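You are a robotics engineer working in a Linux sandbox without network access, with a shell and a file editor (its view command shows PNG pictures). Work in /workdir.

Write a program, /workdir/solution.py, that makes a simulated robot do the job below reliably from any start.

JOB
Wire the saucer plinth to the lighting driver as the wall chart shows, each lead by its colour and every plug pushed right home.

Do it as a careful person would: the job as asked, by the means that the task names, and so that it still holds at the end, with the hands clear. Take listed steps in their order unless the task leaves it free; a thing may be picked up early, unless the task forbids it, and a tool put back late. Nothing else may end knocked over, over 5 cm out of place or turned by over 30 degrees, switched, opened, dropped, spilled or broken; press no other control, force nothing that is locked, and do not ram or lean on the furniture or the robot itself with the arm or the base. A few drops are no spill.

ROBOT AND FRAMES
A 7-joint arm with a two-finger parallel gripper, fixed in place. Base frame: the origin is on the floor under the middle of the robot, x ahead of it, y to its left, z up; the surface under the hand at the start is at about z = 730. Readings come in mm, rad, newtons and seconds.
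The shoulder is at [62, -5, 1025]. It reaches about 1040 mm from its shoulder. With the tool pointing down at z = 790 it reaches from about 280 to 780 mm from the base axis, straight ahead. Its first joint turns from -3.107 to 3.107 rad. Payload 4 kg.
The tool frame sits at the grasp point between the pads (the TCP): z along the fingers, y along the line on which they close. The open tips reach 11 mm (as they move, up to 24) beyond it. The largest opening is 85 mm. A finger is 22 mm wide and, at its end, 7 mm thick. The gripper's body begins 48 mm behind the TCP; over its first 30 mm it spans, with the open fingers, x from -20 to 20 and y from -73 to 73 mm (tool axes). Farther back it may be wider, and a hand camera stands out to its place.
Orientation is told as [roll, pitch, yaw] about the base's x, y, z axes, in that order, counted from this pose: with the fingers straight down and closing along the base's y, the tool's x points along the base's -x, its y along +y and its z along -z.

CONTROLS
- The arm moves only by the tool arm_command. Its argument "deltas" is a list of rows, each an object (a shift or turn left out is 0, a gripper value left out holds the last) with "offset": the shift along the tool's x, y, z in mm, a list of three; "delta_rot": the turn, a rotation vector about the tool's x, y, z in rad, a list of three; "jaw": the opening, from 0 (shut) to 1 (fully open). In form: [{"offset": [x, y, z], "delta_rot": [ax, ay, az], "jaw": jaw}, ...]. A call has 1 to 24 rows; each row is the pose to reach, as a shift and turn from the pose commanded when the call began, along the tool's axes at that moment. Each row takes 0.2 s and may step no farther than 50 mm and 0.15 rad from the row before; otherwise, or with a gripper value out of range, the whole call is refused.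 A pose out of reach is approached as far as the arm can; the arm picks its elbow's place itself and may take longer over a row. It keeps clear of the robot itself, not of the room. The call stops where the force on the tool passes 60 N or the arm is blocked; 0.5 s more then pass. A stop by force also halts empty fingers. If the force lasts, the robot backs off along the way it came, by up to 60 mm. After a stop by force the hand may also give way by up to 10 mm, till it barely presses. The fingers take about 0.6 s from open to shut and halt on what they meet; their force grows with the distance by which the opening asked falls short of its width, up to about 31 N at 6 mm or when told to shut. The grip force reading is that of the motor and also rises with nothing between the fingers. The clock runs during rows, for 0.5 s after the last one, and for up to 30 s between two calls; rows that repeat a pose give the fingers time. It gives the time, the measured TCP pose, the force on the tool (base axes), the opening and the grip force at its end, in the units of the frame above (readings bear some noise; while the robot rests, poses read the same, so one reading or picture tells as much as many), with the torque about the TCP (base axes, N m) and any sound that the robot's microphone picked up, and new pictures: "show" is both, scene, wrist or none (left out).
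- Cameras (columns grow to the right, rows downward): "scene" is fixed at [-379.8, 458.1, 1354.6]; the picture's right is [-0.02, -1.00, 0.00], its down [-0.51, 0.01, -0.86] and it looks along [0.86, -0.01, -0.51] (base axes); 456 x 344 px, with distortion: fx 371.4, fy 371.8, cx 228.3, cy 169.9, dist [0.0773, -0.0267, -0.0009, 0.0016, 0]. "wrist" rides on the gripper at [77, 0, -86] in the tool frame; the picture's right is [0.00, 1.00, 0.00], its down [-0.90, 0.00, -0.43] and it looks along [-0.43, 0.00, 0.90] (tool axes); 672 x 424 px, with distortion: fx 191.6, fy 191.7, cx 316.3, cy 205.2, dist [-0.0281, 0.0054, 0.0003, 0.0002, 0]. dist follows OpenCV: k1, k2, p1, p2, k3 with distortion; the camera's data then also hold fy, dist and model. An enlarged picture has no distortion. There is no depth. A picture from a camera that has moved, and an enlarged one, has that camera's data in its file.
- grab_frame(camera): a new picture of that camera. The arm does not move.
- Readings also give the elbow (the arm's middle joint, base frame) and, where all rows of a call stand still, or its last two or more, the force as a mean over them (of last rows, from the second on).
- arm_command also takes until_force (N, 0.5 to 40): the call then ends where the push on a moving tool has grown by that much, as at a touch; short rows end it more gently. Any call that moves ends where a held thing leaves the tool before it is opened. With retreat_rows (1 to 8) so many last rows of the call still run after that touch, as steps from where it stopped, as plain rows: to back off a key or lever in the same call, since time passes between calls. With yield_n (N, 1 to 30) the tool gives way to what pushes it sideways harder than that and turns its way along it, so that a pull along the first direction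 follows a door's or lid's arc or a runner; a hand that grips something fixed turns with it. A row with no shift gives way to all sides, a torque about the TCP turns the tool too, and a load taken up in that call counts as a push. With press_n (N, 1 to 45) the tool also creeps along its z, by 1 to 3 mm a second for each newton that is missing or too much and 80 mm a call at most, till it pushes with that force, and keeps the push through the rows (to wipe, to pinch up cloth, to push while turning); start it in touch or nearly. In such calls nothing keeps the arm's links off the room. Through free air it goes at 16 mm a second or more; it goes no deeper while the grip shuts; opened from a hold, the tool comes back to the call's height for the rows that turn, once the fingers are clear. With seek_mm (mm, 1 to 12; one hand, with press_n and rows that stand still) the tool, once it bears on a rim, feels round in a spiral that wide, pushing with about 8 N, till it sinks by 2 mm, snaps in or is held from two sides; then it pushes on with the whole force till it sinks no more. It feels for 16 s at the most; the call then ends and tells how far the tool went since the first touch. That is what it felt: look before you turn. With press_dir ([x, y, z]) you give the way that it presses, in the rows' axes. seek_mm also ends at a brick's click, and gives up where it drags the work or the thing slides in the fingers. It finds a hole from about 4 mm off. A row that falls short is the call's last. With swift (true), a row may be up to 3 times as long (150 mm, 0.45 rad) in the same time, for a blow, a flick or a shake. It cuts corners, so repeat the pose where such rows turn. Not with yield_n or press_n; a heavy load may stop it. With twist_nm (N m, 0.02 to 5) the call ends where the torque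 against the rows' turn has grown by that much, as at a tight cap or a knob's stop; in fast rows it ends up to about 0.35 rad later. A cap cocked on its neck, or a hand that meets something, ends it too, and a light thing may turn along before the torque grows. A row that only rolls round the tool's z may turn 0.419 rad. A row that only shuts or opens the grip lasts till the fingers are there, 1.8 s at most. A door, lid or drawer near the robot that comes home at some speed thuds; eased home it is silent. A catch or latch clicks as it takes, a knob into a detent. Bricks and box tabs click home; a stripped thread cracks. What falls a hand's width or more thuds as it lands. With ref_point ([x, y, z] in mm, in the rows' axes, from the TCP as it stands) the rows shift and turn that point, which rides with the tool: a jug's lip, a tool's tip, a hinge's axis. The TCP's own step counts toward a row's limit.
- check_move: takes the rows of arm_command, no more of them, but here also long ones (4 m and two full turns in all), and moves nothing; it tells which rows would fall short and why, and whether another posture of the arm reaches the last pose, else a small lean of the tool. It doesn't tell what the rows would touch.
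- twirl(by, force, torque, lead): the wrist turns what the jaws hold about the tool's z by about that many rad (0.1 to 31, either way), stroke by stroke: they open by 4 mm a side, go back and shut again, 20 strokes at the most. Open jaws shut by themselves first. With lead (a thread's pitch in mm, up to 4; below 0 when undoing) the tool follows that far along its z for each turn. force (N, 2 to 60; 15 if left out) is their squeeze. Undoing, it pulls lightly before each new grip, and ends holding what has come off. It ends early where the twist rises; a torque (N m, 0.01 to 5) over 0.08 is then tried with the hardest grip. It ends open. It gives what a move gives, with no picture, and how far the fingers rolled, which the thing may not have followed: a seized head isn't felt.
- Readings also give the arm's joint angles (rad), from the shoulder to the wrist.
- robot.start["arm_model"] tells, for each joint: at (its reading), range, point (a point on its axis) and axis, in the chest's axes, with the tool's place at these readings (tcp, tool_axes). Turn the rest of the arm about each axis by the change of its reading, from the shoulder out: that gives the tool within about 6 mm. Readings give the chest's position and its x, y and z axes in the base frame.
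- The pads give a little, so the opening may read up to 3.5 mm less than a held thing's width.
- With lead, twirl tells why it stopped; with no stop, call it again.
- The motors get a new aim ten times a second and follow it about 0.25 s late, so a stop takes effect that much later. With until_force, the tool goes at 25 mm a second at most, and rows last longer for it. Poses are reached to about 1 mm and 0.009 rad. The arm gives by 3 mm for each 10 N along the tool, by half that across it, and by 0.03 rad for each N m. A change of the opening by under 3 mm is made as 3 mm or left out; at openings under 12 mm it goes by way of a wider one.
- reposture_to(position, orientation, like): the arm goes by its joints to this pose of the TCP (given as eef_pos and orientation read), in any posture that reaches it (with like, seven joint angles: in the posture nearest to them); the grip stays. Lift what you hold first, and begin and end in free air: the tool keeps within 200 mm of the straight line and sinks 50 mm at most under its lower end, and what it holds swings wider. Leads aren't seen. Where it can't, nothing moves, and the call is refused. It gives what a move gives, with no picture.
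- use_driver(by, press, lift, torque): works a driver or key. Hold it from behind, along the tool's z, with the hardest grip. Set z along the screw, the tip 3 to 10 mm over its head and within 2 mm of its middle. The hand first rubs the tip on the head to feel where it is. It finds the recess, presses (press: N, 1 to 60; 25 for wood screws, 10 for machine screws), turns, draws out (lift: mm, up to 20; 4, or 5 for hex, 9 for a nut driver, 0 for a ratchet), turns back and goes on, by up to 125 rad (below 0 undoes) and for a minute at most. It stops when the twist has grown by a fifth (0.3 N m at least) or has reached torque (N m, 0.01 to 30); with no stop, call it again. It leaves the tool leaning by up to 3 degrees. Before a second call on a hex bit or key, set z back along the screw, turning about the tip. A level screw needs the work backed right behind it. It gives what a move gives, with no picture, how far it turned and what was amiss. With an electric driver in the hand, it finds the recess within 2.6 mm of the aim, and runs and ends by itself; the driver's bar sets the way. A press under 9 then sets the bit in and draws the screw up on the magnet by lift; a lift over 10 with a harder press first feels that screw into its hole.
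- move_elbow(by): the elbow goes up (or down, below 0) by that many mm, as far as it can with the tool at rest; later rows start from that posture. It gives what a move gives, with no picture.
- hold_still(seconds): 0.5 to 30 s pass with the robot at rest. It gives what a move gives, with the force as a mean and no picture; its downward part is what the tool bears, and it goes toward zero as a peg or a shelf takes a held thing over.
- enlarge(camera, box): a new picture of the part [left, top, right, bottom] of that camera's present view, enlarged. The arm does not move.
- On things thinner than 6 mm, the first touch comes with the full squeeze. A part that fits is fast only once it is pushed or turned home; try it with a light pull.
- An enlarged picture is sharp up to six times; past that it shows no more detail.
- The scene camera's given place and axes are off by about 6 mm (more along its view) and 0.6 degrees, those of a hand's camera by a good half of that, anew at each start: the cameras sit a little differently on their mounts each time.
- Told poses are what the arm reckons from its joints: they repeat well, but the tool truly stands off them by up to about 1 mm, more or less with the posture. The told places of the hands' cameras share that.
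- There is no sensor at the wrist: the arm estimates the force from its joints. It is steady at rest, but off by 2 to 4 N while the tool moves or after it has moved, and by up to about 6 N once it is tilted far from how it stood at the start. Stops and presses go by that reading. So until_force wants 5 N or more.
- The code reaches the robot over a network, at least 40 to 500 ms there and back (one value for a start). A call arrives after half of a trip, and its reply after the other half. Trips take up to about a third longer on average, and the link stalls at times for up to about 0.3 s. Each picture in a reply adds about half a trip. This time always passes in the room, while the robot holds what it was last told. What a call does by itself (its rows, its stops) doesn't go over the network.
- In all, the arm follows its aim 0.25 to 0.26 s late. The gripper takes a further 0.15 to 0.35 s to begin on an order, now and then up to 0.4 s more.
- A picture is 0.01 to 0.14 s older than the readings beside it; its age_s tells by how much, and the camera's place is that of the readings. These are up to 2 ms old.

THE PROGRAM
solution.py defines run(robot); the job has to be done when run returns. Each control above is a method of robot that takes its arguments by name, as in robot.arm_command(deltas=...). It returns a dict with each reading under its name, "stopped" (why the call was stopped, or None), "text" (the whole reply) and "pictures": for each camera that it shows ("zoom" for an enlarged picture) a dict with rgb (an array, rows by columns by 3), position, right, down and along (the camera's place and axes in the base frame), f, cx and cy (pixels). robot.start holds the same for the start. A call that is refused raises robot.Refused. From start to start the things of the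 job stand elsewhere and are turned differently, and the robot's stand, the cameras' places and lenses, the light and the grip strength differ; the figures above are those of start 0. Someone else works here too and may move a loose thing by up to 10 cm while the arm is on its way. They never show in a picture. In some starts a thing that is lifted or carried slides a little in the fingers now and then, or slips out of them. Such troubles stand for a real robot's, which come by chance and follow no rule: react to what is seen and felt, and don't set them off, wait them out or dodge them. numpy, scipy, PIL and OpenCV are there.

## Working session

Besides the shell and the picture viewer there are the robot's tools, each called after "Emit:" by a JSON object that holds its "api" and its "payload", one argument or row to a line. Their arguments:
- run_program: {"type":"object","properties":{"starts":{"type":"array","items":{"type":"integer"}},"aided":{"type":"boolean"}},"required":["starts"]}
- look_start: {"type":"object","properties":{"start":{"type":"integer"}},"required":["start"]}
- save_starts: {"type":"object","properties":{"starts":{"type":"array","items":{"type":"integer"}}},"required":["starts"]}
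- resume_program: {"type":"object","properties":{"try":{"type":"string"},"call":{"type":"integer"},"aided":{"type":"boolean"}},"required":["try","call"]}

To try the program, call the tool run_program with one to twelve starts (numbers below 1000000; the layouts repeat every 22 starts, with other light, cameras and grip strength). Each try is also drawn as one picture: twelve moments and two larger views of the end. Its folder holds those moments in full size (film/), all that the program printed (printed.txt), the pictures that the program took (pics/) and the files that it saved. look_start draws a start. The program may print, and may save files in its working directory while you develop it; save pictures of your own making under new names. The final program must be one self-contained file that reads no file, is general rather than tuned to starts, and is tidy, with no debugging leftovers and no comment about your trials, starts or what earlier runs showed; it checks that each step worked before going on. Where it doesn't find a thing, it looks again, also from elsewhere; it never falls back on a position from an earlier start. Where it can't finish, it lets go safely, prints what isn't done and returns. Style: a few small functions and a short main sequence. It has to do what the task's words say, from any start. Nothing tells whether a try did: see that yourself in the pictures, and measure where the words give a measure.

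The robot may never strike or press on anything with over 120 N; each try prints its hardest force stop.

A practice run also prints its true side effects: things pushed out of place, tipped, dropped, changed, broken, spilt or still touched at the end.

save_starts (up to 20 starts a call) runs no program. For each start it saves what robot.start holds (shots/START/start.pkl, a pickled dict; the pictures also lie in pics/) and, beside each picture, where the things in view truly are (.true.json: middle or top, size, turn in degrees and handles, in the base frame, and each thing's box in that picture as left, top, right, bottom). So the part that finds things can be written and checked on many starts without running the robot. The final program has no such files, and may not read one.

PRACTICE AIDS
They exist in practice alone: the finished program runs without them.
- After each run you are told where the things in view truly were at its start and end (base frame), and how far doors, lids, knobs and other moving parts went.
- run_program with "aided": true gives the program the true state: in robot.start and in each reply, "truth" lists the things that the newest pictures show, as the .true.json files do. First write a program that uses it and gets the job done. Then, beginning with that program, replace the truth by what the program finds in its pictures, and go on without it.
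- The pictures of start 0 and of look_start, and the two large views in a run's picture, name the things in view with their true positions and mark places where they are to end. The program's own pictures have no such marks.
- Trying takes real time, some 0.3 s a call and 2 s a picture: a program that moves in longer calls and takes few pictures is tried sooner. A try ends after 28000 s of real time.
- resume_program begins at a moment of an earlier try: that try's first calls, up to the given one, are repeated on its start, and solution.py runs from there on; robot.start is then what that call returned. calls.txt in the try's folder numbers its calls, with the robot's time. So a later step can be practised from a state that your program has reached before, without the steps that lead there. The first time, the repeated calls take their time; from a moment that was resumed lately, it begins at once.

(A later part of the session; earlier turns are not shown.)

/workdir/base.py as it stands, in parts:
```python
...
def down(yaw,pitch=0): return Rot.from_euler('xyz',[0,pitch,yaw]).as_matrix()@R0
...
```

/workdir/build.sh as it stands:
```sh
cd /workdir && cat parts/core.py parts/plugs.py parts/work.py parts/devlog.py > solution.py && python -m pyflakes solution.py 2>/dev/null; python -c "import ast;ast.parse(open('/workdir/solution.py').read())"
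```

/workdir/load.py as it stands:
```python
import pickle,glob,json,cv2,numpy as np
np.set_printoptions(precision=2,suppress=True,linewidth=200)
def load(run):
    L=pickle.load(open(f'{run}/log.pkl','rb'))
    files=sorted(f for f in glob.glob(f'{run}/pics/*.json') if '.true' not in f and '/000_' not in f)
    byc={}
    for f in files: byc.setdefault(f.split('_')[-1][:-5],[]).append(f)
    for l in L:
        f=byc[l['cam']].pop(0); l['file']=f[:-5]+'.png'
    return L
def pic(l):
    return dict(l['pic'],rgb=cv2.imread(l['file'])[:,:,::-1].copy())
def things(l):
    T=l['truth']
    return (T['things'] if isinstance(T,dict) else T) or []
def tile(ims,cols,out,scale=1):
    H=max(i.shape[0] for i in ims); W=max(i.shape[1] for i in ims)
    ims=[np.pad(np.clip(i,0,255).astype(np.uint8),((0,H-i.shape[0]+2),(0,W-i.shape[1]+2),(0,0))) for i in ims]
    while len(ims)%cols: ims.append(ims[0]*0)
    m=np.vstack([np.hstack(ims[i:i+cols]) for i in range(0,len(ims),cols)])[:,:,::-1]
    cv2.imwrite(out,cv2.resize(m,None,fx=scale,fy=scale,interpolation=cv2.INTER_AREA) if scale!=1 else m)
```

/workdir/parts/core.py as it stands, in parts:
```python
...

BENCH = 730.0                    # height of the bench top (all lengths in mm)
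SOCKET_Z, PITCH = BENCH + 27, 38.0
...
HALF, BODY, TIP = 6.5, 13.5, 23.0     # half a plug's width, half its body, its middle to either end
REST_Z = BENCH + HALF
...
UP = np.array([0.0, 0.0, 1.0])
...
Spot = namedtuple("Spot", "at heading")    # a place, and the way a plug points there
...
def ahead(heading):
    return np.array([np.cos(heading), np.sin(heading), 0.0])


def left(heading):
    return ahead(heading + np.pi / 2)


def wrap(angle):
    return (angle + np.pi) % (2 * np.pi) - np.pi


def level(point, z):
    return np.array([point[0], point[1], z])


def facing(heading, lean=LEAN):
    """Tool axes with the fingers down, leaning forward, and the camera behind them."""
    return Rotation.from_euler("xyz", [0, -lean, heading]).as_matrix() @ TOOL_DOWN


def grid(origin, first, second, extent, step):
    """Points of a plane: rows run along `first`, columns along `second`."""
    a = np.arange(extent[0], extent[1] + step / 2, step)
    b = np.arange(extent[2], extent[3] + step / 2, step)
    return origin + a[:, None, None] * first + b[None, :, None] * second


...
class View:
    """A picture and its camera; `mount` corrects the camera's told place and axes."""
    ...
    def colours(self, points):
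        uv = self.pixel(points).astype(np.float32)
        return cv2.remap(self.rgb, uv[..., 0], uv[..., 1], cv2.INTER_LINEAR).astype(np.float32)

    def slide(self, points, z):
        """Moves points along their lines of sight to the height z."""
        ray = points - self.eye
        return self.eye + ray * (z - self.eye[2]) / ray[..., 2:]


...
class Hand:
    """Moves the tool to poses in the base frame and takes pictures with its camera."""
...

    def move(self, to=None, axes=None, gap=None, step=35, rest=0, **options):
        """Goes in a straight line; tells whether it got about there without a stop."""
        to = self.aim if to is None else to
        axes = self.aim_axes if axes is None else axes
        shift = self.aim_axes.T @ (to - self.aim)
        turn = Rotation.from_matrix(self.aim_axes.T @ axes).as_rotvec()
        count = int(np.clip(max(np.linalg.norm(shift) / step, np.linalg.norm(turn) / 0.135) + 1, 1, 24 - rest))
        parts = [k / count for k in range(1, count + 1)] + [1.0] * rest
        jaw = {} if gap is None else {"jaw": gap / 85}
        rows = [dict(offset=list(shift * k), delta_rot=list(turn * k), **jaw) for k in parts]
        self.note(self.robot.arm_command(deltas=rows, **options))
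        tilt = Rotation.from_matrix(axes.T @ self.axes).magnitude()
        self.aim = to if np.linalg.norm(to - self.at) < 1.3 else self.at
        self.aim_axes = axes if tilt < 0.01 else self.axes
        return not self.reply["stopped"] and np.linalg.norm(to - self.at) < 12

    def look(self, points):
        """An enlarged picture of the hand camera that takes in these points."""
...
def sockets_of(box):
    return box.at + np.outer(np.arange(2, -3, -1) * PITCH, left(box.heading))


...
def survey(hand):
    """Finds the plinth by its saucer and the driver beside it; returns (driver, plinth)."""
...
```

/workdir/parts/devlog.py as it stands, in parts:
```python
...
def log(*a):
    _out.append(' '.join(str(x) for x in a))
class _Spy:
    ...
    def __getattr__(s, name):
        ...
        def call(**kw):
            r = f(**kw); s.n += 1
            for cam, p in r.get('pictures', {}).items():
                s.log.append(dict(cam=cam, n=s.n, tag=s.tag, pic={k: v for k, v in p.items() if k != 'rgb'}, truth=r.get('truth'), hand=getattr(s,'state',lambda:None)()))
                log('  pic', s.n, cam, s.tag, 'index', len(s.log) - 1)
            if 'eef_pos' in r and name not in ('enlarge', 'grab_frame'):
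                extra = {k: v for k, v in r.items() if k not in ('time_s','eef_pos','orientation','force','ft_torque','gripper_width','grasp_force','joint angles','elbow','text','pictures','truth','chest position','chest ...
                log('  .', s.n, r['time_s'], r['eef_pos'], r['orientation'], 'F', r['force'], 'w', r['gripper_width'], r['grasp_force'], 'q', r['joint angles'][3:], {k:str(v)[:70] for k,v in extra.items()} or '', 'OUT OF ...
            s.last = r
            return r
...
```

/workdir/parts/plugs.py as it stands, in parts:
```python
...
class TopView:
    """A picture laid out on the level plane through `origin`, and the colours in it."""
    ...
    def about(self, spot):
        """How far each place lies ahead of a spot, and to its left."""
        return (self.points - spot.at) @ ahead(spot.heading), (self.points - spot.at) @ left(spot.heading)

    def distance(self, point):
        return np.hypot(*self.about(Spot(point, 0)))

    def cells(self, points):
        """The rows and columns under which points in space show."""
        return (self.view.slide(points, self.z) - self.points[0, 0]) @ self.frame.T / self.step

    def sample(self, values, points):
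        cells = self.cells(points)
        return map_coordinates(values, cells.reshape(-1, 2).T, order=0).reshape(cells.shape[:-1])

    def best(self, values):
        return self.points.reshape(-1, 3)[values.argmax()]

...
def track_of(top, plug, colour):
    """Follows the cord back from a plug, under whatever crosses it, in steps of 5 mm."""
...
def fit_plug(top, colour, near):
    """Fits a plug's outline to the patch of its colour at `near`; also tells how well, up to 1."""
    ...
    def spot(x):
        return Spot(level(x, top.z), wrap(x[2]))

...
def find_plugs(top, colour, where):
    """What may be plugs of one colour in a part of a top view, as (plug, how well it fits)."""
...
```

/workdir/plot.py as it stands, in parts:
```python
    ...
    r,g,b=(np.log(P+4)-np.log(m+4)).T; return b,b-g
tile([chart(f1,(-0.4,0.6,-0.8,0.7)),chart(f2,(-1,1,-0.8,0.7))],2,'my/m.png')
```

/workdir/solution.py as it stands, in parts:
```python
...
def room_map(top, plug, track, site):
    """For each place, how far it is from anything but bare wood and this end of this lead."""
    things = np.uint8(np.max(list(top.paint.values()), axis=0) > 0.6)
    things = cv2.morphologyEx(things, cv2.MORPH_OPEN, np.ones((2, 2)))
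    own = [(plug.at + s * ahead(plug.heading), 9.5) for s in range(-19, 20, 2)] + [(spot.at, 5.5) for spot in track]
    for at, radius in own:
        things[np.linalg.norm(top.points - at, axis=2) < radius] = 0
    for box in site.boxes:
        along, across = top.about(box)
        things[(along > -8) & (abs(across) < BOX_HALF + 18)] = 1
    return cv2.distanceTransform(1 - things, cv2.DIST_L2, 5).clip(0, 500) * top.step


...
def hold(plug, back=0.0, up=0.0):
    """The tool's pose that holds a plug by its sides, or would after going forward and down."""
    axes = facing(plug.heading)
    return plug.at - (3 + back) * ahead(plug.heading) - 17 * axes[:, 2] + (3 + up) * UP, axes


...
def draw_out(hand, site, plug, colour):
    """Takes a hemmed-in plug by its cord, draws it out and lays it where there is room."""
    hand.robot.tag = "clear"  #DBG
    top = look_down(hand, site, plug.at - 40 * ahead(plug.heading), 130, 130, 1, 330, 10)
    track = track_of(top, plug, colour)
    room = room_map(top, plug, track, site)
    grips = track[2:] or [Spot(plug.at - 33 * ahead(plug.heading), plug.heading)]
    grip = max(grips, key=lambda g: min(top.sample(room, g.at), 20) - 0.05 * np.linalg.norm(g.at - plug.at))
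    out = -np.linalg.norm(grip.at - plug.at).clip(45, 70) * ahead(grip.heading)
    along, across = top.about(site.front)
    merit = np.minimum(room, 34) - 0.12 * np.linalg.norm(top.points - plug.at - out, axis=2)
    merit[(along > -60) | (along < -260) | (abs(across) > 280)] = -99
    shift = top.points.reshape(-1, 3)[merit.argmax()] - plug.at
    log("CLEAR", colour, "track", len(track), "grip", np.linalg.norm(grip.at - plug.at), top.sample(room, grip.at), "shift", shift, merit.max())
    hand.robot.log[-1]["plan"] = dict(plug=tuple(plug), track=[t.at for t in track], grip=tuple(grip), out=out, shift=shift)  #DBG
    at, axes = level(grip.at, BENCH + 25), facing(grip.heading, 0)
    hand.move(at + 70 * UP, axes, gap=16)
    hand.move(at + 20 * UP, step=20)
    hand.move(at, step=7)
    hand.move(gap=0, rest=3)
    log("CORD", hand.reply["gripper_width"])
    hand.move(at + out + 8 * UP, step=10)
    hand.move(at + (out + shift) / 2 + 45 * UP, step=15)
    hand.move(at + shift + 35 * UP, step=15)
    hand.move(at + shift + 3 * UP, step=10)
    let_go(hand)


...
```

```bash
cd /workdir && cat > parts/work.py <<'EOF'


# ---------------------------------------------------------------- looking at the bench

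class Site:
    """The two boxes, the middle of their front, and each lead's two seats (driver, plinth)."""

    def __init__(self, driver, plinth):
        def seat(box, index):
            return Spot(sockets_of(box)[index] - BODY * ahead(box.heading), box.heading)

        self.boxes = driver, plinth
        self.front = Spot(level((driver.at + plinth.at) / 2, REST_Z), driver.heading)
        self.seats = {colour: [seat(driver, number), seat(plinth, PLINTH_SOCKETS.index(name))]
                      for number, (colour, name) in enumerate(CHART)}

    def place(self, back, across):
        return self.front.at - back * ahead(self.front.heading) + across * left(self.front.heading)

    def across(self, point):
        return (point - self.front.at) @ left(self.front.heading)

    def near_boxes(self, top, front, side):
        return np.any([(along > -front) & (abs(across) < BOX_HALF + side) for along, across in map(top.about, self.boxes)], axis=0)


def look_down(hand, site, centre, depth, width, height, behind):
    """A top view that reaches so far about `centre`, taken from a little behind it."""
    heading = site.front.heading
    axes, extent = facing(heading, 0), (-depth, depth, -width, width)
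    hand.move(level(centre, BENCH + height) - behind * ahead(heading) - axes @ hand.eye, axes)
    view = hand.look(grid(centre, ahead(heading), left(heading), extent, 10))
    return TopView(view, Spot(centre, heading), extent, 0.5 if depth < 80 else 1)


def find_loose(hand, site, wanted, side=1):
    """Looks the bench over, closer if need be, for so many loose plugs of each colour."""
    wide = [(135, 140 * side, 185, 215, 370), (135, -140 * side, 185, 215, 370)]
    close = [(back, across * side, 125, 140, 300) for back in (70, 250) for across in (250, 85, -85, -250)]
    found = {colour: [] for colour in wanted}
    for index, (back, across, depth, width, height) in enumerate(wide + close):
        top = look_down(hand, site, site.place(back, across), depth, width, height, 40)
        where = (abs(top.about(site.front)[1]) < BENCH_HALF) & ~site.near_boxes(top, 5, 0)
        where &= np.pad(np.ones(np.subtract(where.shape, 40), bool), 20)
        for colour, plugs in found.items():
            seated = [top.distance(top.view.slide(seat.at, REST_Z)) < 16 for seat in site.seats[colour]]
            seen = sorted(plugs + find_plugs(top, colour, where & ~np.any(seated, axis=0)), key=lambda entry: -entry[1])
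            plugs[:] = [(p, fit) for k, (p, fit) in enumerate(seen) if all(np.linalg.norm(p.at - q.at) > 10 for q, _ in seen[:k])]
        log("FOUND", index, {c: [(p.at[:2].round(), round(f, 2)) for p, f in v] for c, v in found.items()})
        enough = 0.68 if index else 0.8
        if all(sum(fit > enough for _, fit in found[colour]) >= count for colour, count in wanted.items()):
            break
    return {colour: [plug for plug, fit in found[colour][:count] if fit > 0.5] for colour, count in wanted.items()}


def room_map(top, site, plug, track):
    """For each place, how far it is from anything but bare wood and this end of this lead."""
    things = np.uint8(np.max(list(top.paint.values()), axis=0) > 0.6)
    things = cv2.morphologyEx(things, cv2.MORPH_OPEN, np.ones((2, 2)))
    along, across = top.about(plug)
    things[(abs(along) < TIP + 4) & (abs(across) < HALF + 3)] = 0
    for row, column in np.int32(top.cells(np.array([spot.at for spot in track]))):
        cv2.circle(things, (column, row), int(6 / top.step), 0, -1)
    things[site.near_boxes(top, 8, 20)] = 1
    return cv2.distanceTransform(1 - things, cv2.DIST_L2, 5).clip(0, 500) * top.step


def look_close(hand, site, plug, colour):
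    """Where a plug lies exactly (None if it is gone), and whether the fingers can go round it."""
    top = look_down(hand, site, plug.at, 55, 55, 270, 25)
    plug, fit = (find_plugs(top, colour, top.distance(plug.at) < 16) or [(None, 0)])[0]
    if fit < 0.45:
        return None, False
    room = top.sample(room_map(top, site, plug, track_of(top, plug, colour)), plug.at - 3 * ahead(plug.heading))
    log("CLOSE", colour, plug, round(fit, 2), room.round(1))
    return plug, fit > 0.7 and room > ROOM


def seat_gaps(hand, site):
    """For each lead, how far its two plugs stand out of their seats; None where there is no plug."""
    gaps = {colour: [] for colour in site.seats}
    for end, box in enumerate(site.boxes):
        top = look_down(hand, site, box.at - 30 * ahead(box.heading), 45, 105, 280, 50)
        for colour, seats in site.seats.items():
            seat = seats[end]
            plug, fit = fit_plug(top, colour, seat.at)
            there = fit > 0.6 and np.linalg.norm(plug.at - seat.at) < 7.5 and abs(wrap(plug.heading - seat.heading)) < 0.3
            gaps[colour].append((seat.at - plug.at) @ ahead(seat.heading) if there else None)
    log("GAPS", {c: [g if g is None else round(g, 1) for g in v] for c, v in gaps.items()})
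    return gaps


# ---------------------------------------------------------------- handling plugs

def hold(plug, back=0.0, up=0.0):
    """The tool's pose that holds a plug by its sides, or would after going forward and down."""
    axes = facing(plug.heading)
    return plug.at - (3 + back) * ahead(plug.heading) - 17 * axes[:, 2] + (3 + up) * UP, axes


def holds_plug(hand):
    return abs(hand.reply["gripper_width"] - 2 * HALF) < 1.5


def let_go(hand):
    hand.move(gap=OPEN + 2, rest=2)
    hand.move(hand.aim - 65 * hand.aim_axes[:, 2], step=22)


def grip(hand, plug):
    """Shuts the fingers on a plug's body; tells whether they have it."""
    hand.move(*hold(plug, up=65), gap=OPEN)
    hand.move(*hold(plug, up=22), step=22)
    hand.move(*hold(plug), step=8)
    hand.move(gap=0, rest=2)
    return holds_plug(hand)


def carry(hand, plug, seat):
    """Takes the gripped plug to just before its socket; tells whether it is still in the fingers."""
    way = ((plug, 15, 12, 10), (plug, 20, 62, 25), (seat, 35, 42, 30), (seat, 15, 0, 14))
    return all(hand.move(*hold(spot, back, up), step=step) and holds_plug(hand) for spot, back, up, step in way)


def press(hand, seat):
    """Pushes the held plug in, harder once its pin is in the hole; tells whether it snapped home."""
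    hand.robot.tag = "push"; hand.look(grid(seat.at, ahead(seat.heading), left(seat.heading), (-50, 30, -30, 30), 10))  #DBG
    for force in (22, 38):
        hand.move(*hold(seat, back=-20), step=4, until_force=force)
        short = (hold(seat)[0] - hand.at) @ ahead(seat.heading)
        log("PUSH", force, round(short, 1), hand.reply.get("heard"))
        if "snap" in str(hand.reply.get("heard")):
            return True
        if not -4 < short < 7:
            break
    return False


def lay_down(hand, site):
    """Puts whatever the fingers still hold back on the bench, clear of the boxes."""
    log("FAILED", hand.reply["gripper_width"])
    if hand.reply["gripper_width"] > 1 and hand.at[2] > BENCH + 35:
        backward = -ahead(site.front.heading)
        hand.move(hand.aim + max(80 - (hand.at - site.front.at) @ backward, 0) * backward, step=10)
        hand.move(level(hand.aim, BENCH + 29), step=8, until_force=8)


def draw_out(hand, site, plug, colour):
    """Takes a hemmed-in plug by its cord, draws it out and lays it where there is room."""
    hand.robot.tag = "clear"  #DBG
    top = look_down(hand, site, plug.at - 40 * ahead(plug.heading), 130, 130, 330, 10)
    track = track_of(top, plug, colour)
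    room = room_map(top, site, plug, track)
    grips = track[2:] or [Spot(plug.at - 33 * ahead(plug.heading), plug.heading)]
    cord = max(grips, key=lambda g: min(top.sample(room, g.at), 18) - 0.07 * np.linalg.norm(g.at - plug.at))
    backward = -ahead(cord.heading)
    out = np.linalg.norm(cord.at - plug.at).clip(40, 70) * backward
    along, across = top.about(site.front)
    merit = np.minimum(room, 32) - 0.12 * top.distance(plug.at + out) + 0.04 * top.distance(site.place(80, 0))
    behind = along + max((cord.at - plug.at) @ ahead(site.front.heading), 0)
    shift = top.best(merit - 99 * ((behind > -75) | (along < -250) | (abs(across) > 270))) - plug.at
    log("CLEAR", colour, "track", len(track), "grip", np.linalg.norm(cord.at - plug.at).round(), top.sample(room, cord.at).round(), "shift", shift.round(), top.sample(room, plug.at + shift).round())
    hand.robot.log[-1]["plan"] = dict(plug=tuple(plug), track=[t.at for t in track], grip=tuple(cord), out=out, shift=shift)  #DBG
    at = level(cord.at, BENCH + 25)
    hand.move(at + 65 * UP, facing(cord.heading, 0), gap=16)
    hand.move(at + 20 * UP, step=23)
    hand.move(at, step=7)
    hand.move(gap=0, rest=2)
    log("CORD", hand.reply["gripper_width"])
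    for way in (out + 10 * UP, shift - 15 * backward + 35 * UP, shift + 3 * UP):
        hand.move(at + way, step=14)
    let_go(hand)


# ---------------------------------------------------------------- the job

def first_move(site, plugs, seats):
    """Which plug goes to which seat next, so that the cord is neither twisted nor dragged far."""
    if len(plugs) == 1:
        return plugs[0], min(seats, key=lambda seat: np.linalg.norm(seat.at - plugs[0].at))
    plugs = sorted(plugs, key=lambda plug: -plug.at @ sum(left(p.heading) for p in plugs))

    def trouble(end):
        inward = (site.across(plugs[end].at) - site.across(seats[end].at)) * (1, -1)[end]
        return max(np.linalg.norm(seats[end].at - plugs[1 - end].at) - 300, 0) + 70 * (inward > 10) + 0.05 * abs(inward)

    end = min((0, 1), key=trouble)
    return plugs[end], seats[end]


def wire_lead(hand, site, colour, seats, near):
    """Puts a plug of this colour into each of these seats."""
    awkward = False
    for _ in range(10):
        hand.robot.tag = "over"  #DBG
        plugs = find_loose(hand, site, {colour: len(seats)}, np.sign(near) or 1)[colour]
        if not plugs:
            return
        plug, seat = first_move(site, plugs, seats)
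        near = site.across(plug.at)
        hand.robot.tag = "near"  #DBG
        plug, free = look_close(hand, site, plug, colour)
        if plug is None:
            continue
        if awkward or not free:
            draw_out(hand, site, plug, colour)
            awkward = False
            continue
        awkward = not grip(hand, plug)
        if not awkward and carry(hand, plug, seat) and press(hand, seat):
            seats = [s for s in seats if s is not seat]
        else:
            lay_down(hand, site)
        let_go(hand)
        if not seats:
            return


def wire_all(hand, site, empty):
    """Wires short leads that lie in the middle first: the cords of the others will cross there."""
    hand.robot.tag = "over"  #DBG
    loose = find_loose(hand, site, {colour: len(seats) for colour, seats in empty.items()})
    lies = {colour: np.mean([site.across(plug.at) for plug in plugs] or 0) for colour, plugs in loose.items()}
    span = {colour: np.linalg.norm(a.at - b.at) for colour, (a, b) in site.seats.items()}
    for colour in sorted(empty, key=lambda c: abs(lies[c]) + 0.3 * span[c]):
        wire_lead(hand, site, colour, empty[colour], lies[colour])


def check(hand, site):
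    """Pushes home any plug that stands out; returns the seats that have no plug home, by colour."""
    hand.robot.tag = "check"  #DBG
    empty = {}
    for colour, gaps in seat_gaps(hand, site).items():
        for seat, gap in zip(site.seats[colour], gaps):
            if gap is None:
                empty.setdefault(colour, []).append(seat)
    return empty


def run(robot):
    hand = Hand(robot)
    site = Site(*survey(hand))
    hand.boxes = site.boxes  #DBG
    empty = site.seats
    for _ in range(2):
        wire_all(hand, site, empty)
        empty = check(hand, site)
        if not empty:
            break
    robot.tag = "end"; look_down(hand, site, site.place(135, 0), 185, 300, 370, 40)  #DBG
    print("left:", {c: len(v) for c, v in empty.items() if v})
EOF
python - <<'EOF'
s=open('/workdir/parts/core.py').read()
s=s.replace('''BENCH = 730.0 ''','''# The wall chart: the lead in each socket of the driver, 1 to 5, and where it goes on the plinth.
CHART = [("red", "RIM"), ("blue", "DRIVE"), ("yellow", "DOME"), ("green", "BEACON"), ("white", "DECK")]
PLINTH_SOCKETS = ["DOME", "RIM", "DECK", "DRIVE", "BEACON"]

BENCH_HALF, BOX_HALF = 325.0, 100.0
OPEN, ROOM = 21.0, 18.5               # the gap with which the fingers go round a plug, and the room that takes
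BENCH = 730.0 ''')
s=s.replace("gap=None, step=35","gap=None, step=48")
open('/workdir/parts/core.py','w').write(s)
EOF
sh build.sh
cat > brief.sh <<'EOF'
for d in "$@"; do echo "== $d"; grep -v '^  ' $d/dbg.txt | sed 's/^FOUND \([2-9]\).*/S\1/' | grep -v '^FOUND\|^CAL' | sed 's/Spot(at=array(\[\([-0-9]*\)[.0-9 ]*, *\([-0-9]*\)[.0-9 ]*, *736.5 *\]), heading=\(-\?[0-9]*\.[0-9]\{0,2\}\)[0-9e-]*)/\1,\2 h\3/; s/^CLOSE/>/; s/PUSH 22/P/; s/   *0\.\]/]/' | awk '/^>|^GAPS/{printf "\n"} {printf "%s | ", $0}' | cut -c1-200; echo; done
EOF
cat > seq.py <<'EOF'
# the overviews of one run, laid out on the bench
from load import *
import sys
exec(open('parts/core.py').read())
ims=[]
for arg in sys.argv[1:]:
    run,_,sel=arg.partition('@'); L=load('runs/'+run)
    O=[(i,l) for i,l in enumerate(L) if l['tag'] in('over','end','clear') and l['cam']=='zoom']
    if sel=='end': O=O[-1:]
    elif sel: a,b=map(int,sel.split(':')); O=[o for o in O if a<=o[0]<=b]
    for i,a in O:
        d,p=[Spot(*x) for x in a['hand']['boxes']]; o=level((d.at+p.at)/2,736.5); F=np.array([-ahead(d.heading),-left(d.heading)])
        pts=grid(o,*F,(-30,300,-330,330),1.7)
        im=np.ascontiguousarray(View(pic(a),a['hand']['mount']).colours(pts).astype(np.uint8))
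        px=lambda q: tuple(int(v) for v in (((q-pts[0,0])@F.T)/1.7)[::-1])
        if 'plan' in a:
            P=a['plan']; cv2.circle(im,px(P['grip'][0]),4,(0,0,0),1); cv2.arrowedLine(im,px(P['plug'][0]),px(P['plug'][0]+P['shift']),(255,0,255),1)
        cv2.putText(im,f"{run[4:]} {i} n{a['n']}",(4,im.shape[0]-6),0,0.45,(255,0,255),1); ims.append(im)
tile(ims,min(4,len(ims)),'my/m.png')
EOF
```

```text
(no output)
```

Emit:
{"api": "run_program", "payload": {
  "starts": [3,9,1,14],
  "aided": true
}}

```text
start 3: the program ran to its end; ended at 365 s after 259 calls; force stops 1, the hardest at 61 N; side effects: none; picture: runs/011_start3/film.png
truly, at the start (base frame, mm): green lead middle [76.0, 514.0, 733.0]; green plug middle [162.0, 605.0, 736.0], turned -53.0 degrees; green plug middle [186.0, 573.0, 736.0], turned -53.0 degrees; red lead middle [143.0, 409.0, 733.0]; red plug middle [214.0, 510.0, 736.0], turned -50.0 degrees; red plug middle [246.0, 481.0, 736.0], turned -41.0 degrees; white lead middle [207.0, 427.0, 733.0]; white plug middle [316.0, 489.0, 736.0], turned -65.0 degrees; white plug middle [328.0, 453.0, 736.0], turned -71.0 degrees; blue lead middle [273.0, 255.0, 733.0]; blue plug middle [325.0, 372.0, 736.0], turned -33.0 degrees; blue plug middle [352.0, 345.0, 736.0], turned -35.0 degrees; yellow lead middle [301.0, 207.0, 733.0]; yellow plug middle [374.0, 302.0, 736.0], turned -41.0 degrees; yellow plug middle [401.0, 285.0, 736.0], turned -46.0 degrees; spacer middle [474.0, 106.0, 743.0], turned -45.0 degrees
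truly, at the end (base frame, mm): green lead middle [342.0, 422.0, 752.0]; green plug middle [280.0, 570.0, 756.0], turned -44.0 degrees; green plug middle [488.0, 362.0, 757.0], turned -45.0 degrees; red lead middle [239.0, 475.0, 743.0]; red plug middle [199.0, 649.0, 756.0], turned -42.0 degrees; red plug middle [407.0, 443.0, 756.0], turned -46.0 degrees; white lead middle [290.0, 399.0, 739.0]; white plug middle [307.0, 543.0, 755.0], turned -44.0 degrees; white plug middle [434.0, 416.0, 756.0], turned -45.0 degrees; blue lead middle [294.0, 478.0, 747.0]; blue plug middle [227.0, 623.0, 756.0], turned -43.0 degrees; blue plug middle [461.0, 389.0, 756.0], turned -46.0 degrees; yellow lead middle [259.0, 476.0, 744.0]; yellow plug middle [254.0, 597.0, 756.0], turned -44.0 degrees; yellow plug middle [380.0, 470.0, 756.0], turned -45.0 degrees
left: {}

start 9: the program ran to its end; ended at 304 s after 220 calls; force stops 0; side effects: none; picture: runs/011_start9/film.png
truly, at the start (base frame, mm): green lead middle [98.0, 512.0, 733.0]; green plug middle [190.0, 596.0, 736.0], turned -57.0 degrees; green plug middle [212.0, 563.0, 736.0], turned -57.0 degrees; red lead middle [182.0, 439.0, 733.0]; red plug middle [261.0, 536.0, 736.0], turned -48.0 degrees; red plug middle [288.0, 506.0, 736.0], turned -48.0 degrees; white lead middle [311.0, 324.0, 732.0]; white plug middle [349.0, 442.0, 736.0], turned -27.0 degrees; white plug middle [384.0, 424.0, 736.0], turned -27.0 degrees; blue lead middle [342.0, 253.0, 732.0]; blue plug middle [413.0, 355.0, 736.0], turned -44.0 degrees; blue plug middle [442.0, 327.0, 736.0], turned -44.0 degrees; yellow lead middle [490.0, 204.0, 732.0]; yellow plug middle [507.0, 324.0, 736.0], turned -12.0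 degrees; yellow plug middle [546.0, 316.0, 736.0], turned -12.0 degrees; rover middle [-80.0, 589.0, 746.0], turned -37.0 degrees
truly, at the end (base frame, mm): green lead middle [411.0, 421.0, 752.0]; green plug middle [351.0, 570.0, 756.0], turned -44.0 degrees; green plug middle [559.0, 362.0, 756.0], turned -45.0 degrees; red lead middle [309.0, 477.0, 743.0]; red plug middle [270.0, 649.0, 756.0], turned -42.0 degrees; red plug middle [478.0, 443.0, 756.0], turned -46.0 degrees; white lead middle [360.0, 400.0, 738.0]; white plug middle [378.0, 543.0, 756.0], turned -45.0 degrees; white plug middle [505.0, 416.0, 756.0], turned -45.0 degrees; blue lead middle [356.0, 449.0, 744.0]; blue plug middle [297.0, 623.0, 756.0], turned -44.0 degrees; blue plug middle [532.0, 389.0, 756.0], turned -46.0 degrees; yellow lead middle [306.0, 452.0, 742.0]; yellow plug middle [324.0, 597.0, 756.0], turned -44.0 degrees; yellow plug middle [451.0, 470.0, 756.0], turned -45.0 degrees
left: {}

start 1: the program ran to its end; ended at 336 s after 239 calls; force stops 0; side effects: none; picture: runs/011_start1/film.png
truly, at the start (base frame, mm): green lead middle [44.0, 460.0, 733.0]; green plug middle [115.0, 562.0, 736.0], turned -44.0 degrees; green plug middle [144.0, 534.0, 736.0], turned -44.0 degrees; red lead middle [96.0, 536.0, 733.0]; red plug middle [162.0, 642.0, 736.0], turned -41.0 degrees; red plug middle [192.0, 616.0, 736.0], turned -41.0 degrees; white lead middle [118.0, 409.0, 732.0]; white plug middle [212.0, 490.0, 736.0], turned -58.0 degrees; white plug middle [233.0, 456.0, 736.0], turned -58.0 degrees; blue lead middle [257.0, 361.0, 732.0]; blue plug middle [321.0, 467.0, 736.0], turned -41.0 degrees; blue plug middle [352.0,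 441.0, 736.0], turned -41.0 degrees; yellow lead middle [280.0, 204.0, 732.0]; yellow plug middle [334.0, 316.0, 736.0], turned -35.0 degrees; yellow plug middle [367.0, 293.0, 736.0], turned -35.0 degrees; spacer middle [484.0, 187.0, 743.0], turned -45.0 degrees
truly, at the end (base frame, mm): green lead middle [284.0, 434.0, 743.0]; green plug middle [245.0, 605.0, 756.0], turned -45.0 degrees; green plug middle [452.0, 398.0, 756.0], turned -46.0 degrees; red lead middle [201.0, 517.0, 743.0]; red plug middle [164.0, 686.0, 756.0], turned -45.0 degrees; red plug middle [372.0, 478.0, 756.0], turned -45.0 degrees; white lead middle [256.0, 433.0, 738.0]; white plug middle [272.0, 578.0, 756.0], turned -44.0 degrees; white plug middle [399.0, 451.0, 756.0], turned -45.0 degrees; blue lead middle [251.0, 484.0, 746.0]; blue plug middle [191.0, 659.0, 756.0], turned -44.0 degrees; blue plug middle [426.0, 425.0, 756.0], turned -46.0 degrees; yellow lead middle [212.0, 510.0, 752.0]; yellow plug middle [217.0, 632.0, 756.0], turned -45.0 degrees; yellow plug middle [345.0, 505.0, 756.0], turned -45.0 degrees
left: {}

start 14: the program ran to its end; ended at 904 s after 533 calls; force stops 1, the hardest at 67 N; side effects: none; picture: runs/011_start14/film.png
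truly, at the start (base frame, mm): green lead middle [377.0, 280.0, 733.0]; green plug middle [499.0, 304.0, 736.0], turned -88.0 degrees; green plug middle [500.0, 264.0, 736.0], turned -88.0 degrees; red lead middle [358.0, 211.0, 733.0]; red plug middle [482.0, 214.0, 736.0], turned -97.0 degrees; red plug middle [477.0, 175.0, 736.0], turned -97.0 degrees; white lead middle [346.0, 8.0, 733.0]; white plug middle [451.0, 77.0, 736.0], turned -66.0 degrees; white plug middle [466.0, 40.0, 736.0], turned -67.0 degrees; blue lead middle [319.0, 30.0, 734.0]; blue plug middle [436.0, -15.0, 737.0], turned -122.0 degrees; blue plug middle [413.0, -53.0, 737.0], turned -119.0 degrees; yellow lead middle [337.0, -190.0, 732.0]; yellow plug middle [436.0, -116.0, 736.0], turned -62.0 degrees; yellow plug middle [455.0, -151.0, 736.0], turned -62.0 degrees; spacer middle [425.0, -310.0, 743.0], turned -90.0 degrees
truly, at the end (base frame, mm): green lead middle [482.0, 14.0, 750.0]; green plug middle [551.0, -138.0, 756.0], turned -92.0 degrees; green plug middle [551.0, 155.0, 757.0], turned -90.0 degrees; red lead middle [456.0, 121.0, 745.0]; red plug middle [550.0, 269.0, 756.0], turned -89.0 degrees; red plug middle [550.0, -25.0, 756.0], turned -91.0 degrees; white lead middle [438.0, 17.0, 741.0]; white plug middle [551.0, 117.0, 756.0], turned -90.0 degrees; white plug middle [551.0, -63.0, 755.0], turned -90.0 degrees; blue lead middle [472.0, 65.0, 746.0]; blue plug middle [550.0, 231.0, 757.0], turned -90.0 degrees; blue plug middle [551.0, -101.0, 756.0], turned -90.0 degrees; yellow lead middle [439.0, 110.0, 745.0]; yellow plug middle [551.0, 193.0, 756.0], turned -90.0 degrees; yellow plug middle [551.0, 13.0, 756.0], turned -91.0 degrees
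left: {}
```

```bash
cd /workdir; sh brief.sh runs/011_*
```

```text
== runs/011_start1

> white 212,491 h0.55 0.89 34.0 | P -0.9 snap | 
> white 234,458 h0.55 0.88 56.3 | P -1.9 snap | 
> blue 352,442 h0.86 0.91 23.1 | P -0.4 snap | 
> blue 322,469 h0.77 0.9 51.0 | P -1.0 snap | 
> green 115,563 h0.81 0.94 17.0 | CLEAR green track 26 grip 33.0 19.0 shift [-73.  -4.] 32.0 | CORD 6.0 | 
> green ,560 h0.83 0.93 30.3 | P -0.4 snap | 
> green 148,535 h1.06 0.89 11.3 | CLEAR green track 26 grip 38.0 18.0 shift [ -9. -44.] 32.0 | CORD 2.1 | 
> green 161,485 h0.67 0.93 45.9 | P 0.1 snap | 
> red 161,643 h0.86 0.92 10.0 | CLEAR red track 26 grip 33.0 22.0 shift [-31. -30.] 32.0 | CORD 2.1 | 
> red 132,620 h0.87 0.92 32.9 | P 1.7 None | PUSH 38 -0.5 snap | 
> red 191,616 h0.89 0.93 24.9 | P 1.4 None | PUSH 38 -0.9 snap | 
> yellow 367,294 h0.95 0.92 35.0 | P -0.6 snap | 
> yellow 344,334 h-0.45 0.92 30.2 | P 1.9 snap | 
GAPS {'red': [0.2, 0.2], 'blue': [0.0, 0.2], 'yellow': [1.1, 0.4], 'green': [0.4, 0.4], 'white': [0.5, 0.2]} | 

== runs/011_start14

> white 451,76 h0.41 0.89 34.0 | P -0.5 snap | 
> white 467,38 h0.51 0.88 52.3 | P -0.4 snap | 
> blue 413,-51 h-0.57 0.89 16.5 | CLEAR blue track 26 grip 33.0 21.0 shift [-41.  15.] 32.0 | CORD 6.3 | 
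> blue 376,-44 h-0.51 0.88 36.1 | P 0.7 snap | 
> blue 457,-54 h-0.94 0.9 14.5 | CLEAR blue track 26 grip 53.0 16.0 shift [-45.  15.] 32.0 | CORD 2.7 | 
> blue 419,-31 h-0.91 0.91 10.9 | CLEAR blue track 26 grip 33.0 16.0 shift [-29.  -0.] 32.0 | CORD 2.7 | 
> blue 392,-5 h-0.91 0.9 11.7 | CLEAR blue track 26 grip 79.0 23.0 shift [-42. -52.] 32.0 | CORD 2.7 | 
> blue 370,-21 h-0.74 0.92 11.7 | CLEAR blue track 26 grip 33.0 18.0 shift [-42.   4.] 32.0 | CORD 6.0 | 
> blue 337,-14 h-0.94 0.92 12.0 | CLEAR blue track 26 grip 33.0 17.0 shift [-21.  -8.] 32.0 | CORD 5.7 | 
> blue 334,-13 h-0.97 0.92 11.7 | CLEAR blue track 26 grip 33.0 19.0 shift [-19. -10.] 33.0 | CORD 6.0 | 
> blue 329,-18 h-1.02 0.92 12.0 | CLEAR blue track 26 grip 33.0 18.0 shift [ 7. 48.] 32.0 | CORD 6.0 | 
> blue 337,30 h-1.03 0.92 11.7 | CLEAR blue track 26 grip 33.0 21.0 shift [-21.  -8.] 32.0 | CORD 6.0 | 
> red 482,214 h-0.12 0.92 33.3 | P -0.4 snap | 
> red 477,174 h-0.12 0.92 250.0 | P 3.7 None | PUSH 38 -0.5 snap | 
> yellow ,-115 h0.49 0.92 29.7 | P -0.7 snap | 
> yellow ,-132 h-1.14 0.92 48.7 | P 0.2 snap | 
> green 499,304 h0.02 0.93 33.0 | P -0.3 snap | S2 | 
> green 504,263 h0.74 0.81 21.7 | FAILED 12.9 | 
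> green 484,138 h0.35 0.79 9.8 | CLEAR green track 26 grip 33.0 7.0 shift [-54.  22.] 32.0 | CORD 2.7 | 
> green 500,159 h-0.08 0.94 13.7 | CLEAR green track 26 grip 43.0 7.0 shift [-72.  34.] 32.0 | CORD 2.7 | 
> green 427,193 h-0.35 0.95 11.0 | CLEAR green track 26 grip 33.0 14.0 shift [-39.  35.] 32.0 | CORD 2.4 | 
> green 390,215 h-0.46 0.95 9.3 | CLEAR green track 26 grip 48.0 20.0 shift [-61.   8.] 32.0 | CORD 2.4 | 
> green 455,191 h-0.40 0.94 19.4 | P 0.4 snap | 
GAPS {'red': [2.0, 1.2], 'blue': [None, 0.2], 'yellow': [None, 0.5], 'green': [None, 0.0], 'white': [0.5, None]} | 
> white 438,-0 h0.16 0.82 9.5 | CLEAR white track 26 grip 33.0 24.0 shift [-42. -12.] 32.0 | CORD 6.3 | 
> white 398,-15 h0.04 0.88 28.8 | P -0.5 snap | 
> green 390,142 h0.55 0.93 10.4 | CLEAR green track 8 grip 33.0 7.0 shift [-70. -19.] 32.0 | CORD 6.0 | 
> green 324,80 h1.08 0.93 23.5 | P 4.1 None | PUSH 38 1.4 None | FAILED 12.9 | 
> green 503,143 h-0.23 0.93 29.4 | P 7.2 None | FAILED 12.9 | 
> green 486,154 h-0.05 0.94 45.5 | P 1.0 None | PUSH 38 -0.9 snap | 
> blue 380,-67 h-2.19 0.9 26.8 | P 1.2 snap | 
> yellow 390,168 h-0.25 0.94 27.1 | P -1.0 snap | 
GAPS {'red': [1.8, 1.2], 'blue': [0.5, 0.2], 'yellow': [0.2, 0.5], 'green': [0.0, 0.5], 'white': [0.5, 0.7]} | 

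== runs/011_start3

> white 315,489 h0.43 0.89 31.3 | P 0.1 snap | 
> white 329,453 h0.41 0.89 56.5 | P -0.4 snap | 
> red 213,510 h0.69 0.92 28.5 | P -0.8 snap | 
> red 244,489 h0.29 0.92 17.2 | CLEAR red track 26 grip 33.0 41.0 shift [-38. -11.] 46.0 | CORD 6.1 | 
> red 211,476 h0.01 0.91 44.2 | P 0.3 snap | 
> blue 352,345 h0.96 0.9 19.4 | P 0.1 snap | 
> blue 324,377 h0.87 0.91 16.4 | CLEAR blue track 26 grip 68.0 20.0 shift [-34. -65.] 32.0 | CORD 2.9 | 
> blue 279,322 h1.0 0.89 19.4 | P -0.4 snap | 
> yellow 362,347 h-0.74 0.91 19.8 | P 0.6 snap | 
> yellow 384,298 h-0.68 0.9 250.0 | P 1.8 snap | 
> green 158,602 h0.64 0.86 10.9 | CLEAR green track 26 grip 33.0 34.0 shift [-31. -25.] 36.0 | CORD 2.9 | 
> green 129,581 h0.67 0.93 39.5 | P 0.8 snap | 
> green 188,576 h1.45 0.8 17.6 | CLEAR green track 26 grip 53.0 12.0 shift [-34. -66.] 32.0 | CORD 2.5 | 
> green 153,573 h1.59 0.93 24.5 | P 4.8 None | PUSH 38 -1.7 snap | 
GAPS {'red': [1.6, 0.9], 'blue': [0.4, 0.4], 'yellow': [0.4, 0.9], 'green': [0.0, 0.5], 'white': [0.7, 0.5]} | 

== runs/011_start9

> white 348,442 h1.10 0.89 34.0 | P -1.0 snap | 
> white 384,425 h0.87 0.89 250.0 | P -0.1 snap | 
> red 259,535 h0.74 0.92 33.5 | P -0.9 snap | 
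> red 287,506 h0.62 0.92 49.8 | P -0.2 snap | 
> blue 441,327 h0.79 0.9 34.5 | P 0.6 snap | 
> blue 411,354 h0.81 0.86 10.0 | CLEAR blue track 26 grip 33.0 23.0 shift [-26. -35.] 32.0 | CORD 2.4 | 
> blue 380,335 h0.98 0.9 18.6 | P -0.4 snap | 
> yellow 506,324 h1.37 0.92 33.1 | P -0.1 snap | 
> yellow 529,330 h-0.23 0.92 44.2 | P 0.0 snap | 
> green 189,595 h0.58 0.93 33.5 | P -0.9 snap | 
> green 226,575 h1.88 0.93 10.0 | CLEAR green track 26 grip 38.0 6.0 shift [-15. -42.] 32.0 | CORD 4.3 | 
> green 201,574 h2.10 0.93 36.4 | P 0.2 snap | 
GAPS {'red': [1.2, 0.4], 'blue': [0.2, 0.4], 'yellow': [0.4, 0.7], 'green': [0.0, 0.4], 'white': [0.0, 0.0]} | 
```

```bash
cd /workdir && python seq.py 011_start14@20:120 011_start3@end 011_start9@end 011_start1@end 011_start14@end; python - <<'EOF'
import cv2; print(cv2.imread('/workdir/my/m.png').shape)
EOF
grep -h -B3 -A2 "'stopped'" runs/011_start3/dbg.txt runs/011_start14/dbg.txt | grep -B3 -A2 -v "changed by as much\|^--\|pic\|PUSH\|^  \. .*\]  $" | grep -B3 -A1 "'stopped'.*\(passed\|blocked\|left\|limit\|60\)" | cut -c1-230 | head -40
```

```text
(2758, 1564, 3)
  . 231 321.9 [184.3, 524.2, 757.4] [0.0, -0.005, 1.48] F [0.9, 0.1, 3.1] w 2.5 37.8 q [1.497, -2.241, -0.995, -0.511]  
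CORD 2.5
  . 232 323.3 [174.6, 500.1, 770.1] [0.019, -0.08, 1.482] F [2.7, 34.3, -0.2] w 2.5 37.9 q [1.681, -2.206, -0.846, -0.59]  
  . 233 325.1 [150.0, 509.3, 795.2] [0.056, -0.176, 1.455] F [6.2, 17.8, -5.1] w 2.5 38.0 q [1.759, -2.203, -0.728, -0.672] {'stopped': 'stopped in row 3: the arm was blocked; the commanded pose is now the m', 'stops so far': '1',
  . 234 327.0 [152.7, 503.2, 777.8] [0.08, -0.293, 1.442] F [4.4, 22.4, -0.4] w 2.5 37.9 q [1.911, -2.021, -0.461, -0.853] {'stopped': 'stopped in row 5: the force on the tool passed its limit at 61 N (the ', 'stops so far': '2, t
  . 235 330.1 [154.7, 508.1, 778.2] [0.081, -0.301, 1.438] F [-0.6, 1.4, 0.9] w 23.6 0.1 q [1.902, -2.018, -0.457, -0.857] {'stops so far': '2, the hardest at 61 N'} 
--
  . 302 515.6 [500.0, 258.2, 756.2] [-0.005, -0.208, 0.737] F [-0.2, -1.0, 2.4] w 12.9 40.6 q [1.836, -1.89, -0.733, -0.798]  
  . 303 517.0 [489.3, 248.1, 768.2] [-0.005, -0.208, 0.737] F [2.1, 0.5, 0.3] w 12.9 40.8 q [1.881, -1.902, -0.728, -0.803]  
  . 304 519.3 [485.0, 245.1, 817.3] [-0.003, -0.208, 0.737] F [1.0, -1.0, -0.4] w 12.9 40.7 q [1.869, -2.033, -0.805, -0.705]  
  . 305 521.8 [515.4, 125.9, 824.3] [0.178, -0.346, 0.372] F [-0.7, 18.1, -8.2] w 12.9 40.8 q [2.033, -2.046, -0.476, -0.717] {'stopped': 'stopped in row 9: the arm was blocked; the commanded pose is now the m', 'stops so far': '1
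FAILED 12.9
--
  . 322 552.3 [401.9, 143.1, 760.2] [-0.042, -0.016, 0.318] F [22.1, -22.8, 4.8] w 2.7 40.6 q [2.107, -2.065, -0.698, -1.133] {'stops so far': '1'} 
  . 323 554.5 [394.0, 157.3, 759.0] [-0.003, -0.017, 0.321] F [10.3, 0.8, 1.2] w 23.1 0.5 q [2.117, -2.066, -0.667, -1.143] {'stops so far': '1'} 
  . 324 556.0 [396.4, 158.2, 822.0] [0.002, -0.021, 0.327] F [15.4, 1.2, -7.2] w 23.1 0.8 q [2.068, -2.25, -0.815, -0.983] {'stops so far': '1'} 
  . 325 557.9 [458.6, 166.5, 913.7] [-0.023, -0.049, 0.164] F [-0.4, -0.4, 0.5] w 22.8 0.1 q [1.782, -2.435, -1.089, -0.899] {'stopped': 'stopped in row 5: the force on the tool passed its limit at 67 N (the ', 'heard': 'thud', 's
  pic 326 zoom over index 70
```

```bash
cd /workdir && python seq.py 011_start14@19:35 011_start14@62:80 2>&1 | tail -1; python - <<'EOF'
import cv2; print(cv2.imread('/workdir/my/m.png').shape)
EOF
```

```text
(1182, 1564, 3)
```

View /workdir/my/m.png

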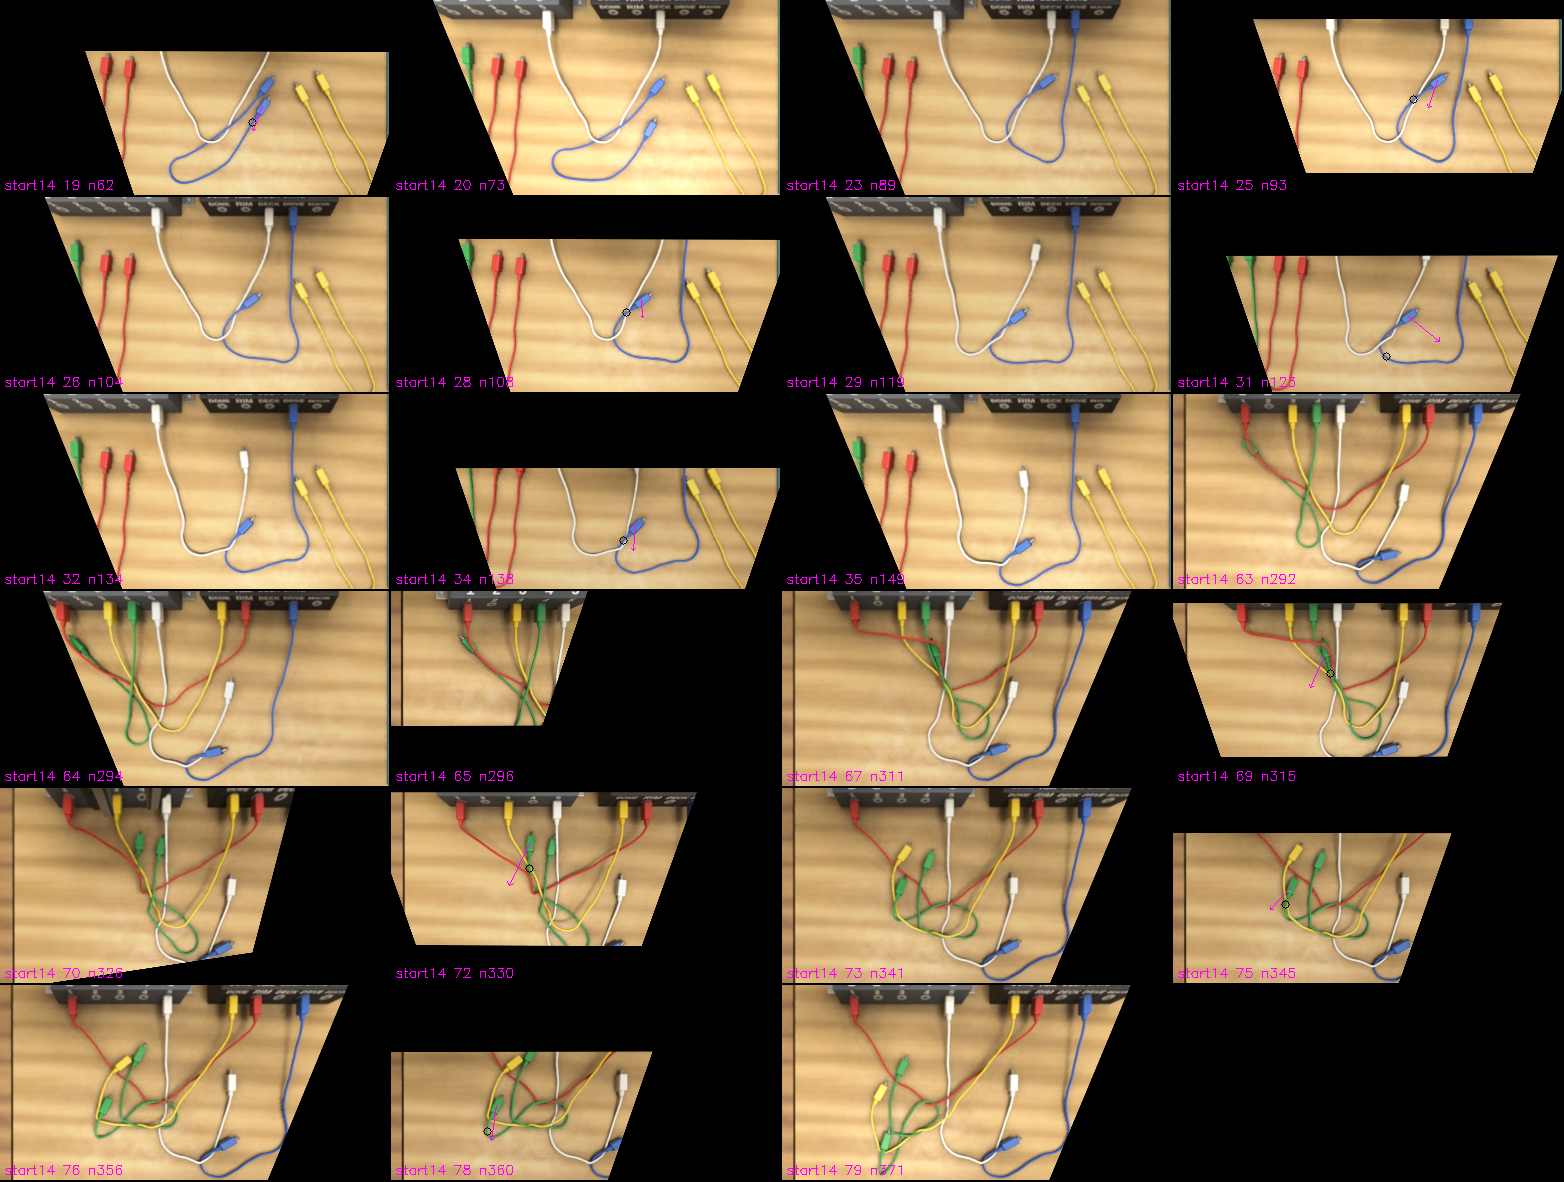

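```bash
cd /workdir && python - <<'EOF'
from load import *
import re
ims=[]
for s in (3,9,1,14):
    L=load(f'runs/011_start{s}'); C=[l for l in L if l['tag']=='check']
    ims.append(pic(C[-2])['rgb'][120:400])
tile(ims,2,'my/m.png')
for run in sorted(glob.glob('runs/01[01]_*')):
    lines=open(run+'/dbg.txt').read().split('\n'); out=[]
    for i,l in enumerate(lines):
        if 'zoom push' in l:
            out.append(max(np.linalg.norm(eval(re.search(r'F (\[.*?\])',x).group(1))) for x in lines[i-4:i] if ' F ' in x))
    print(run,np.round(out,1))
EOF
```

```text
runs/010_start0 [3.8 4.  3.6 2.7 3.  2.8 2.5 4. ]
runs/010_start3 [1.8 2.2 2.6 1.2 3.  2.4 3.1 2.3]
runs/010_start6 [2.6 1.9 2.4 1.5 2.6 2.6 2.5 2.3]
runs/010_start9 [3.1 3.1 2.6 2.5 3.6 2.4 1.9]
runs/011_start1 [3.1 3.  3.1 2.3 2.3 1.9 3.2 2.9 1.8 2.3]
runs/011_start14 [2.4 2.8 2.4 2.3 2.6 2.5 2.9 2.2 2.  1.7 2.7 3.1 2.4 3.5 2.7]
runs/011_start3 [2.  3.3 1.7 2.6 2.2 2.9 2.2 1.4 1.7 2.3]
runs/011_start9 [2.9 2.7 2.9 1.3 3.  3.3 3.  3.2 3.5 2.6]
```

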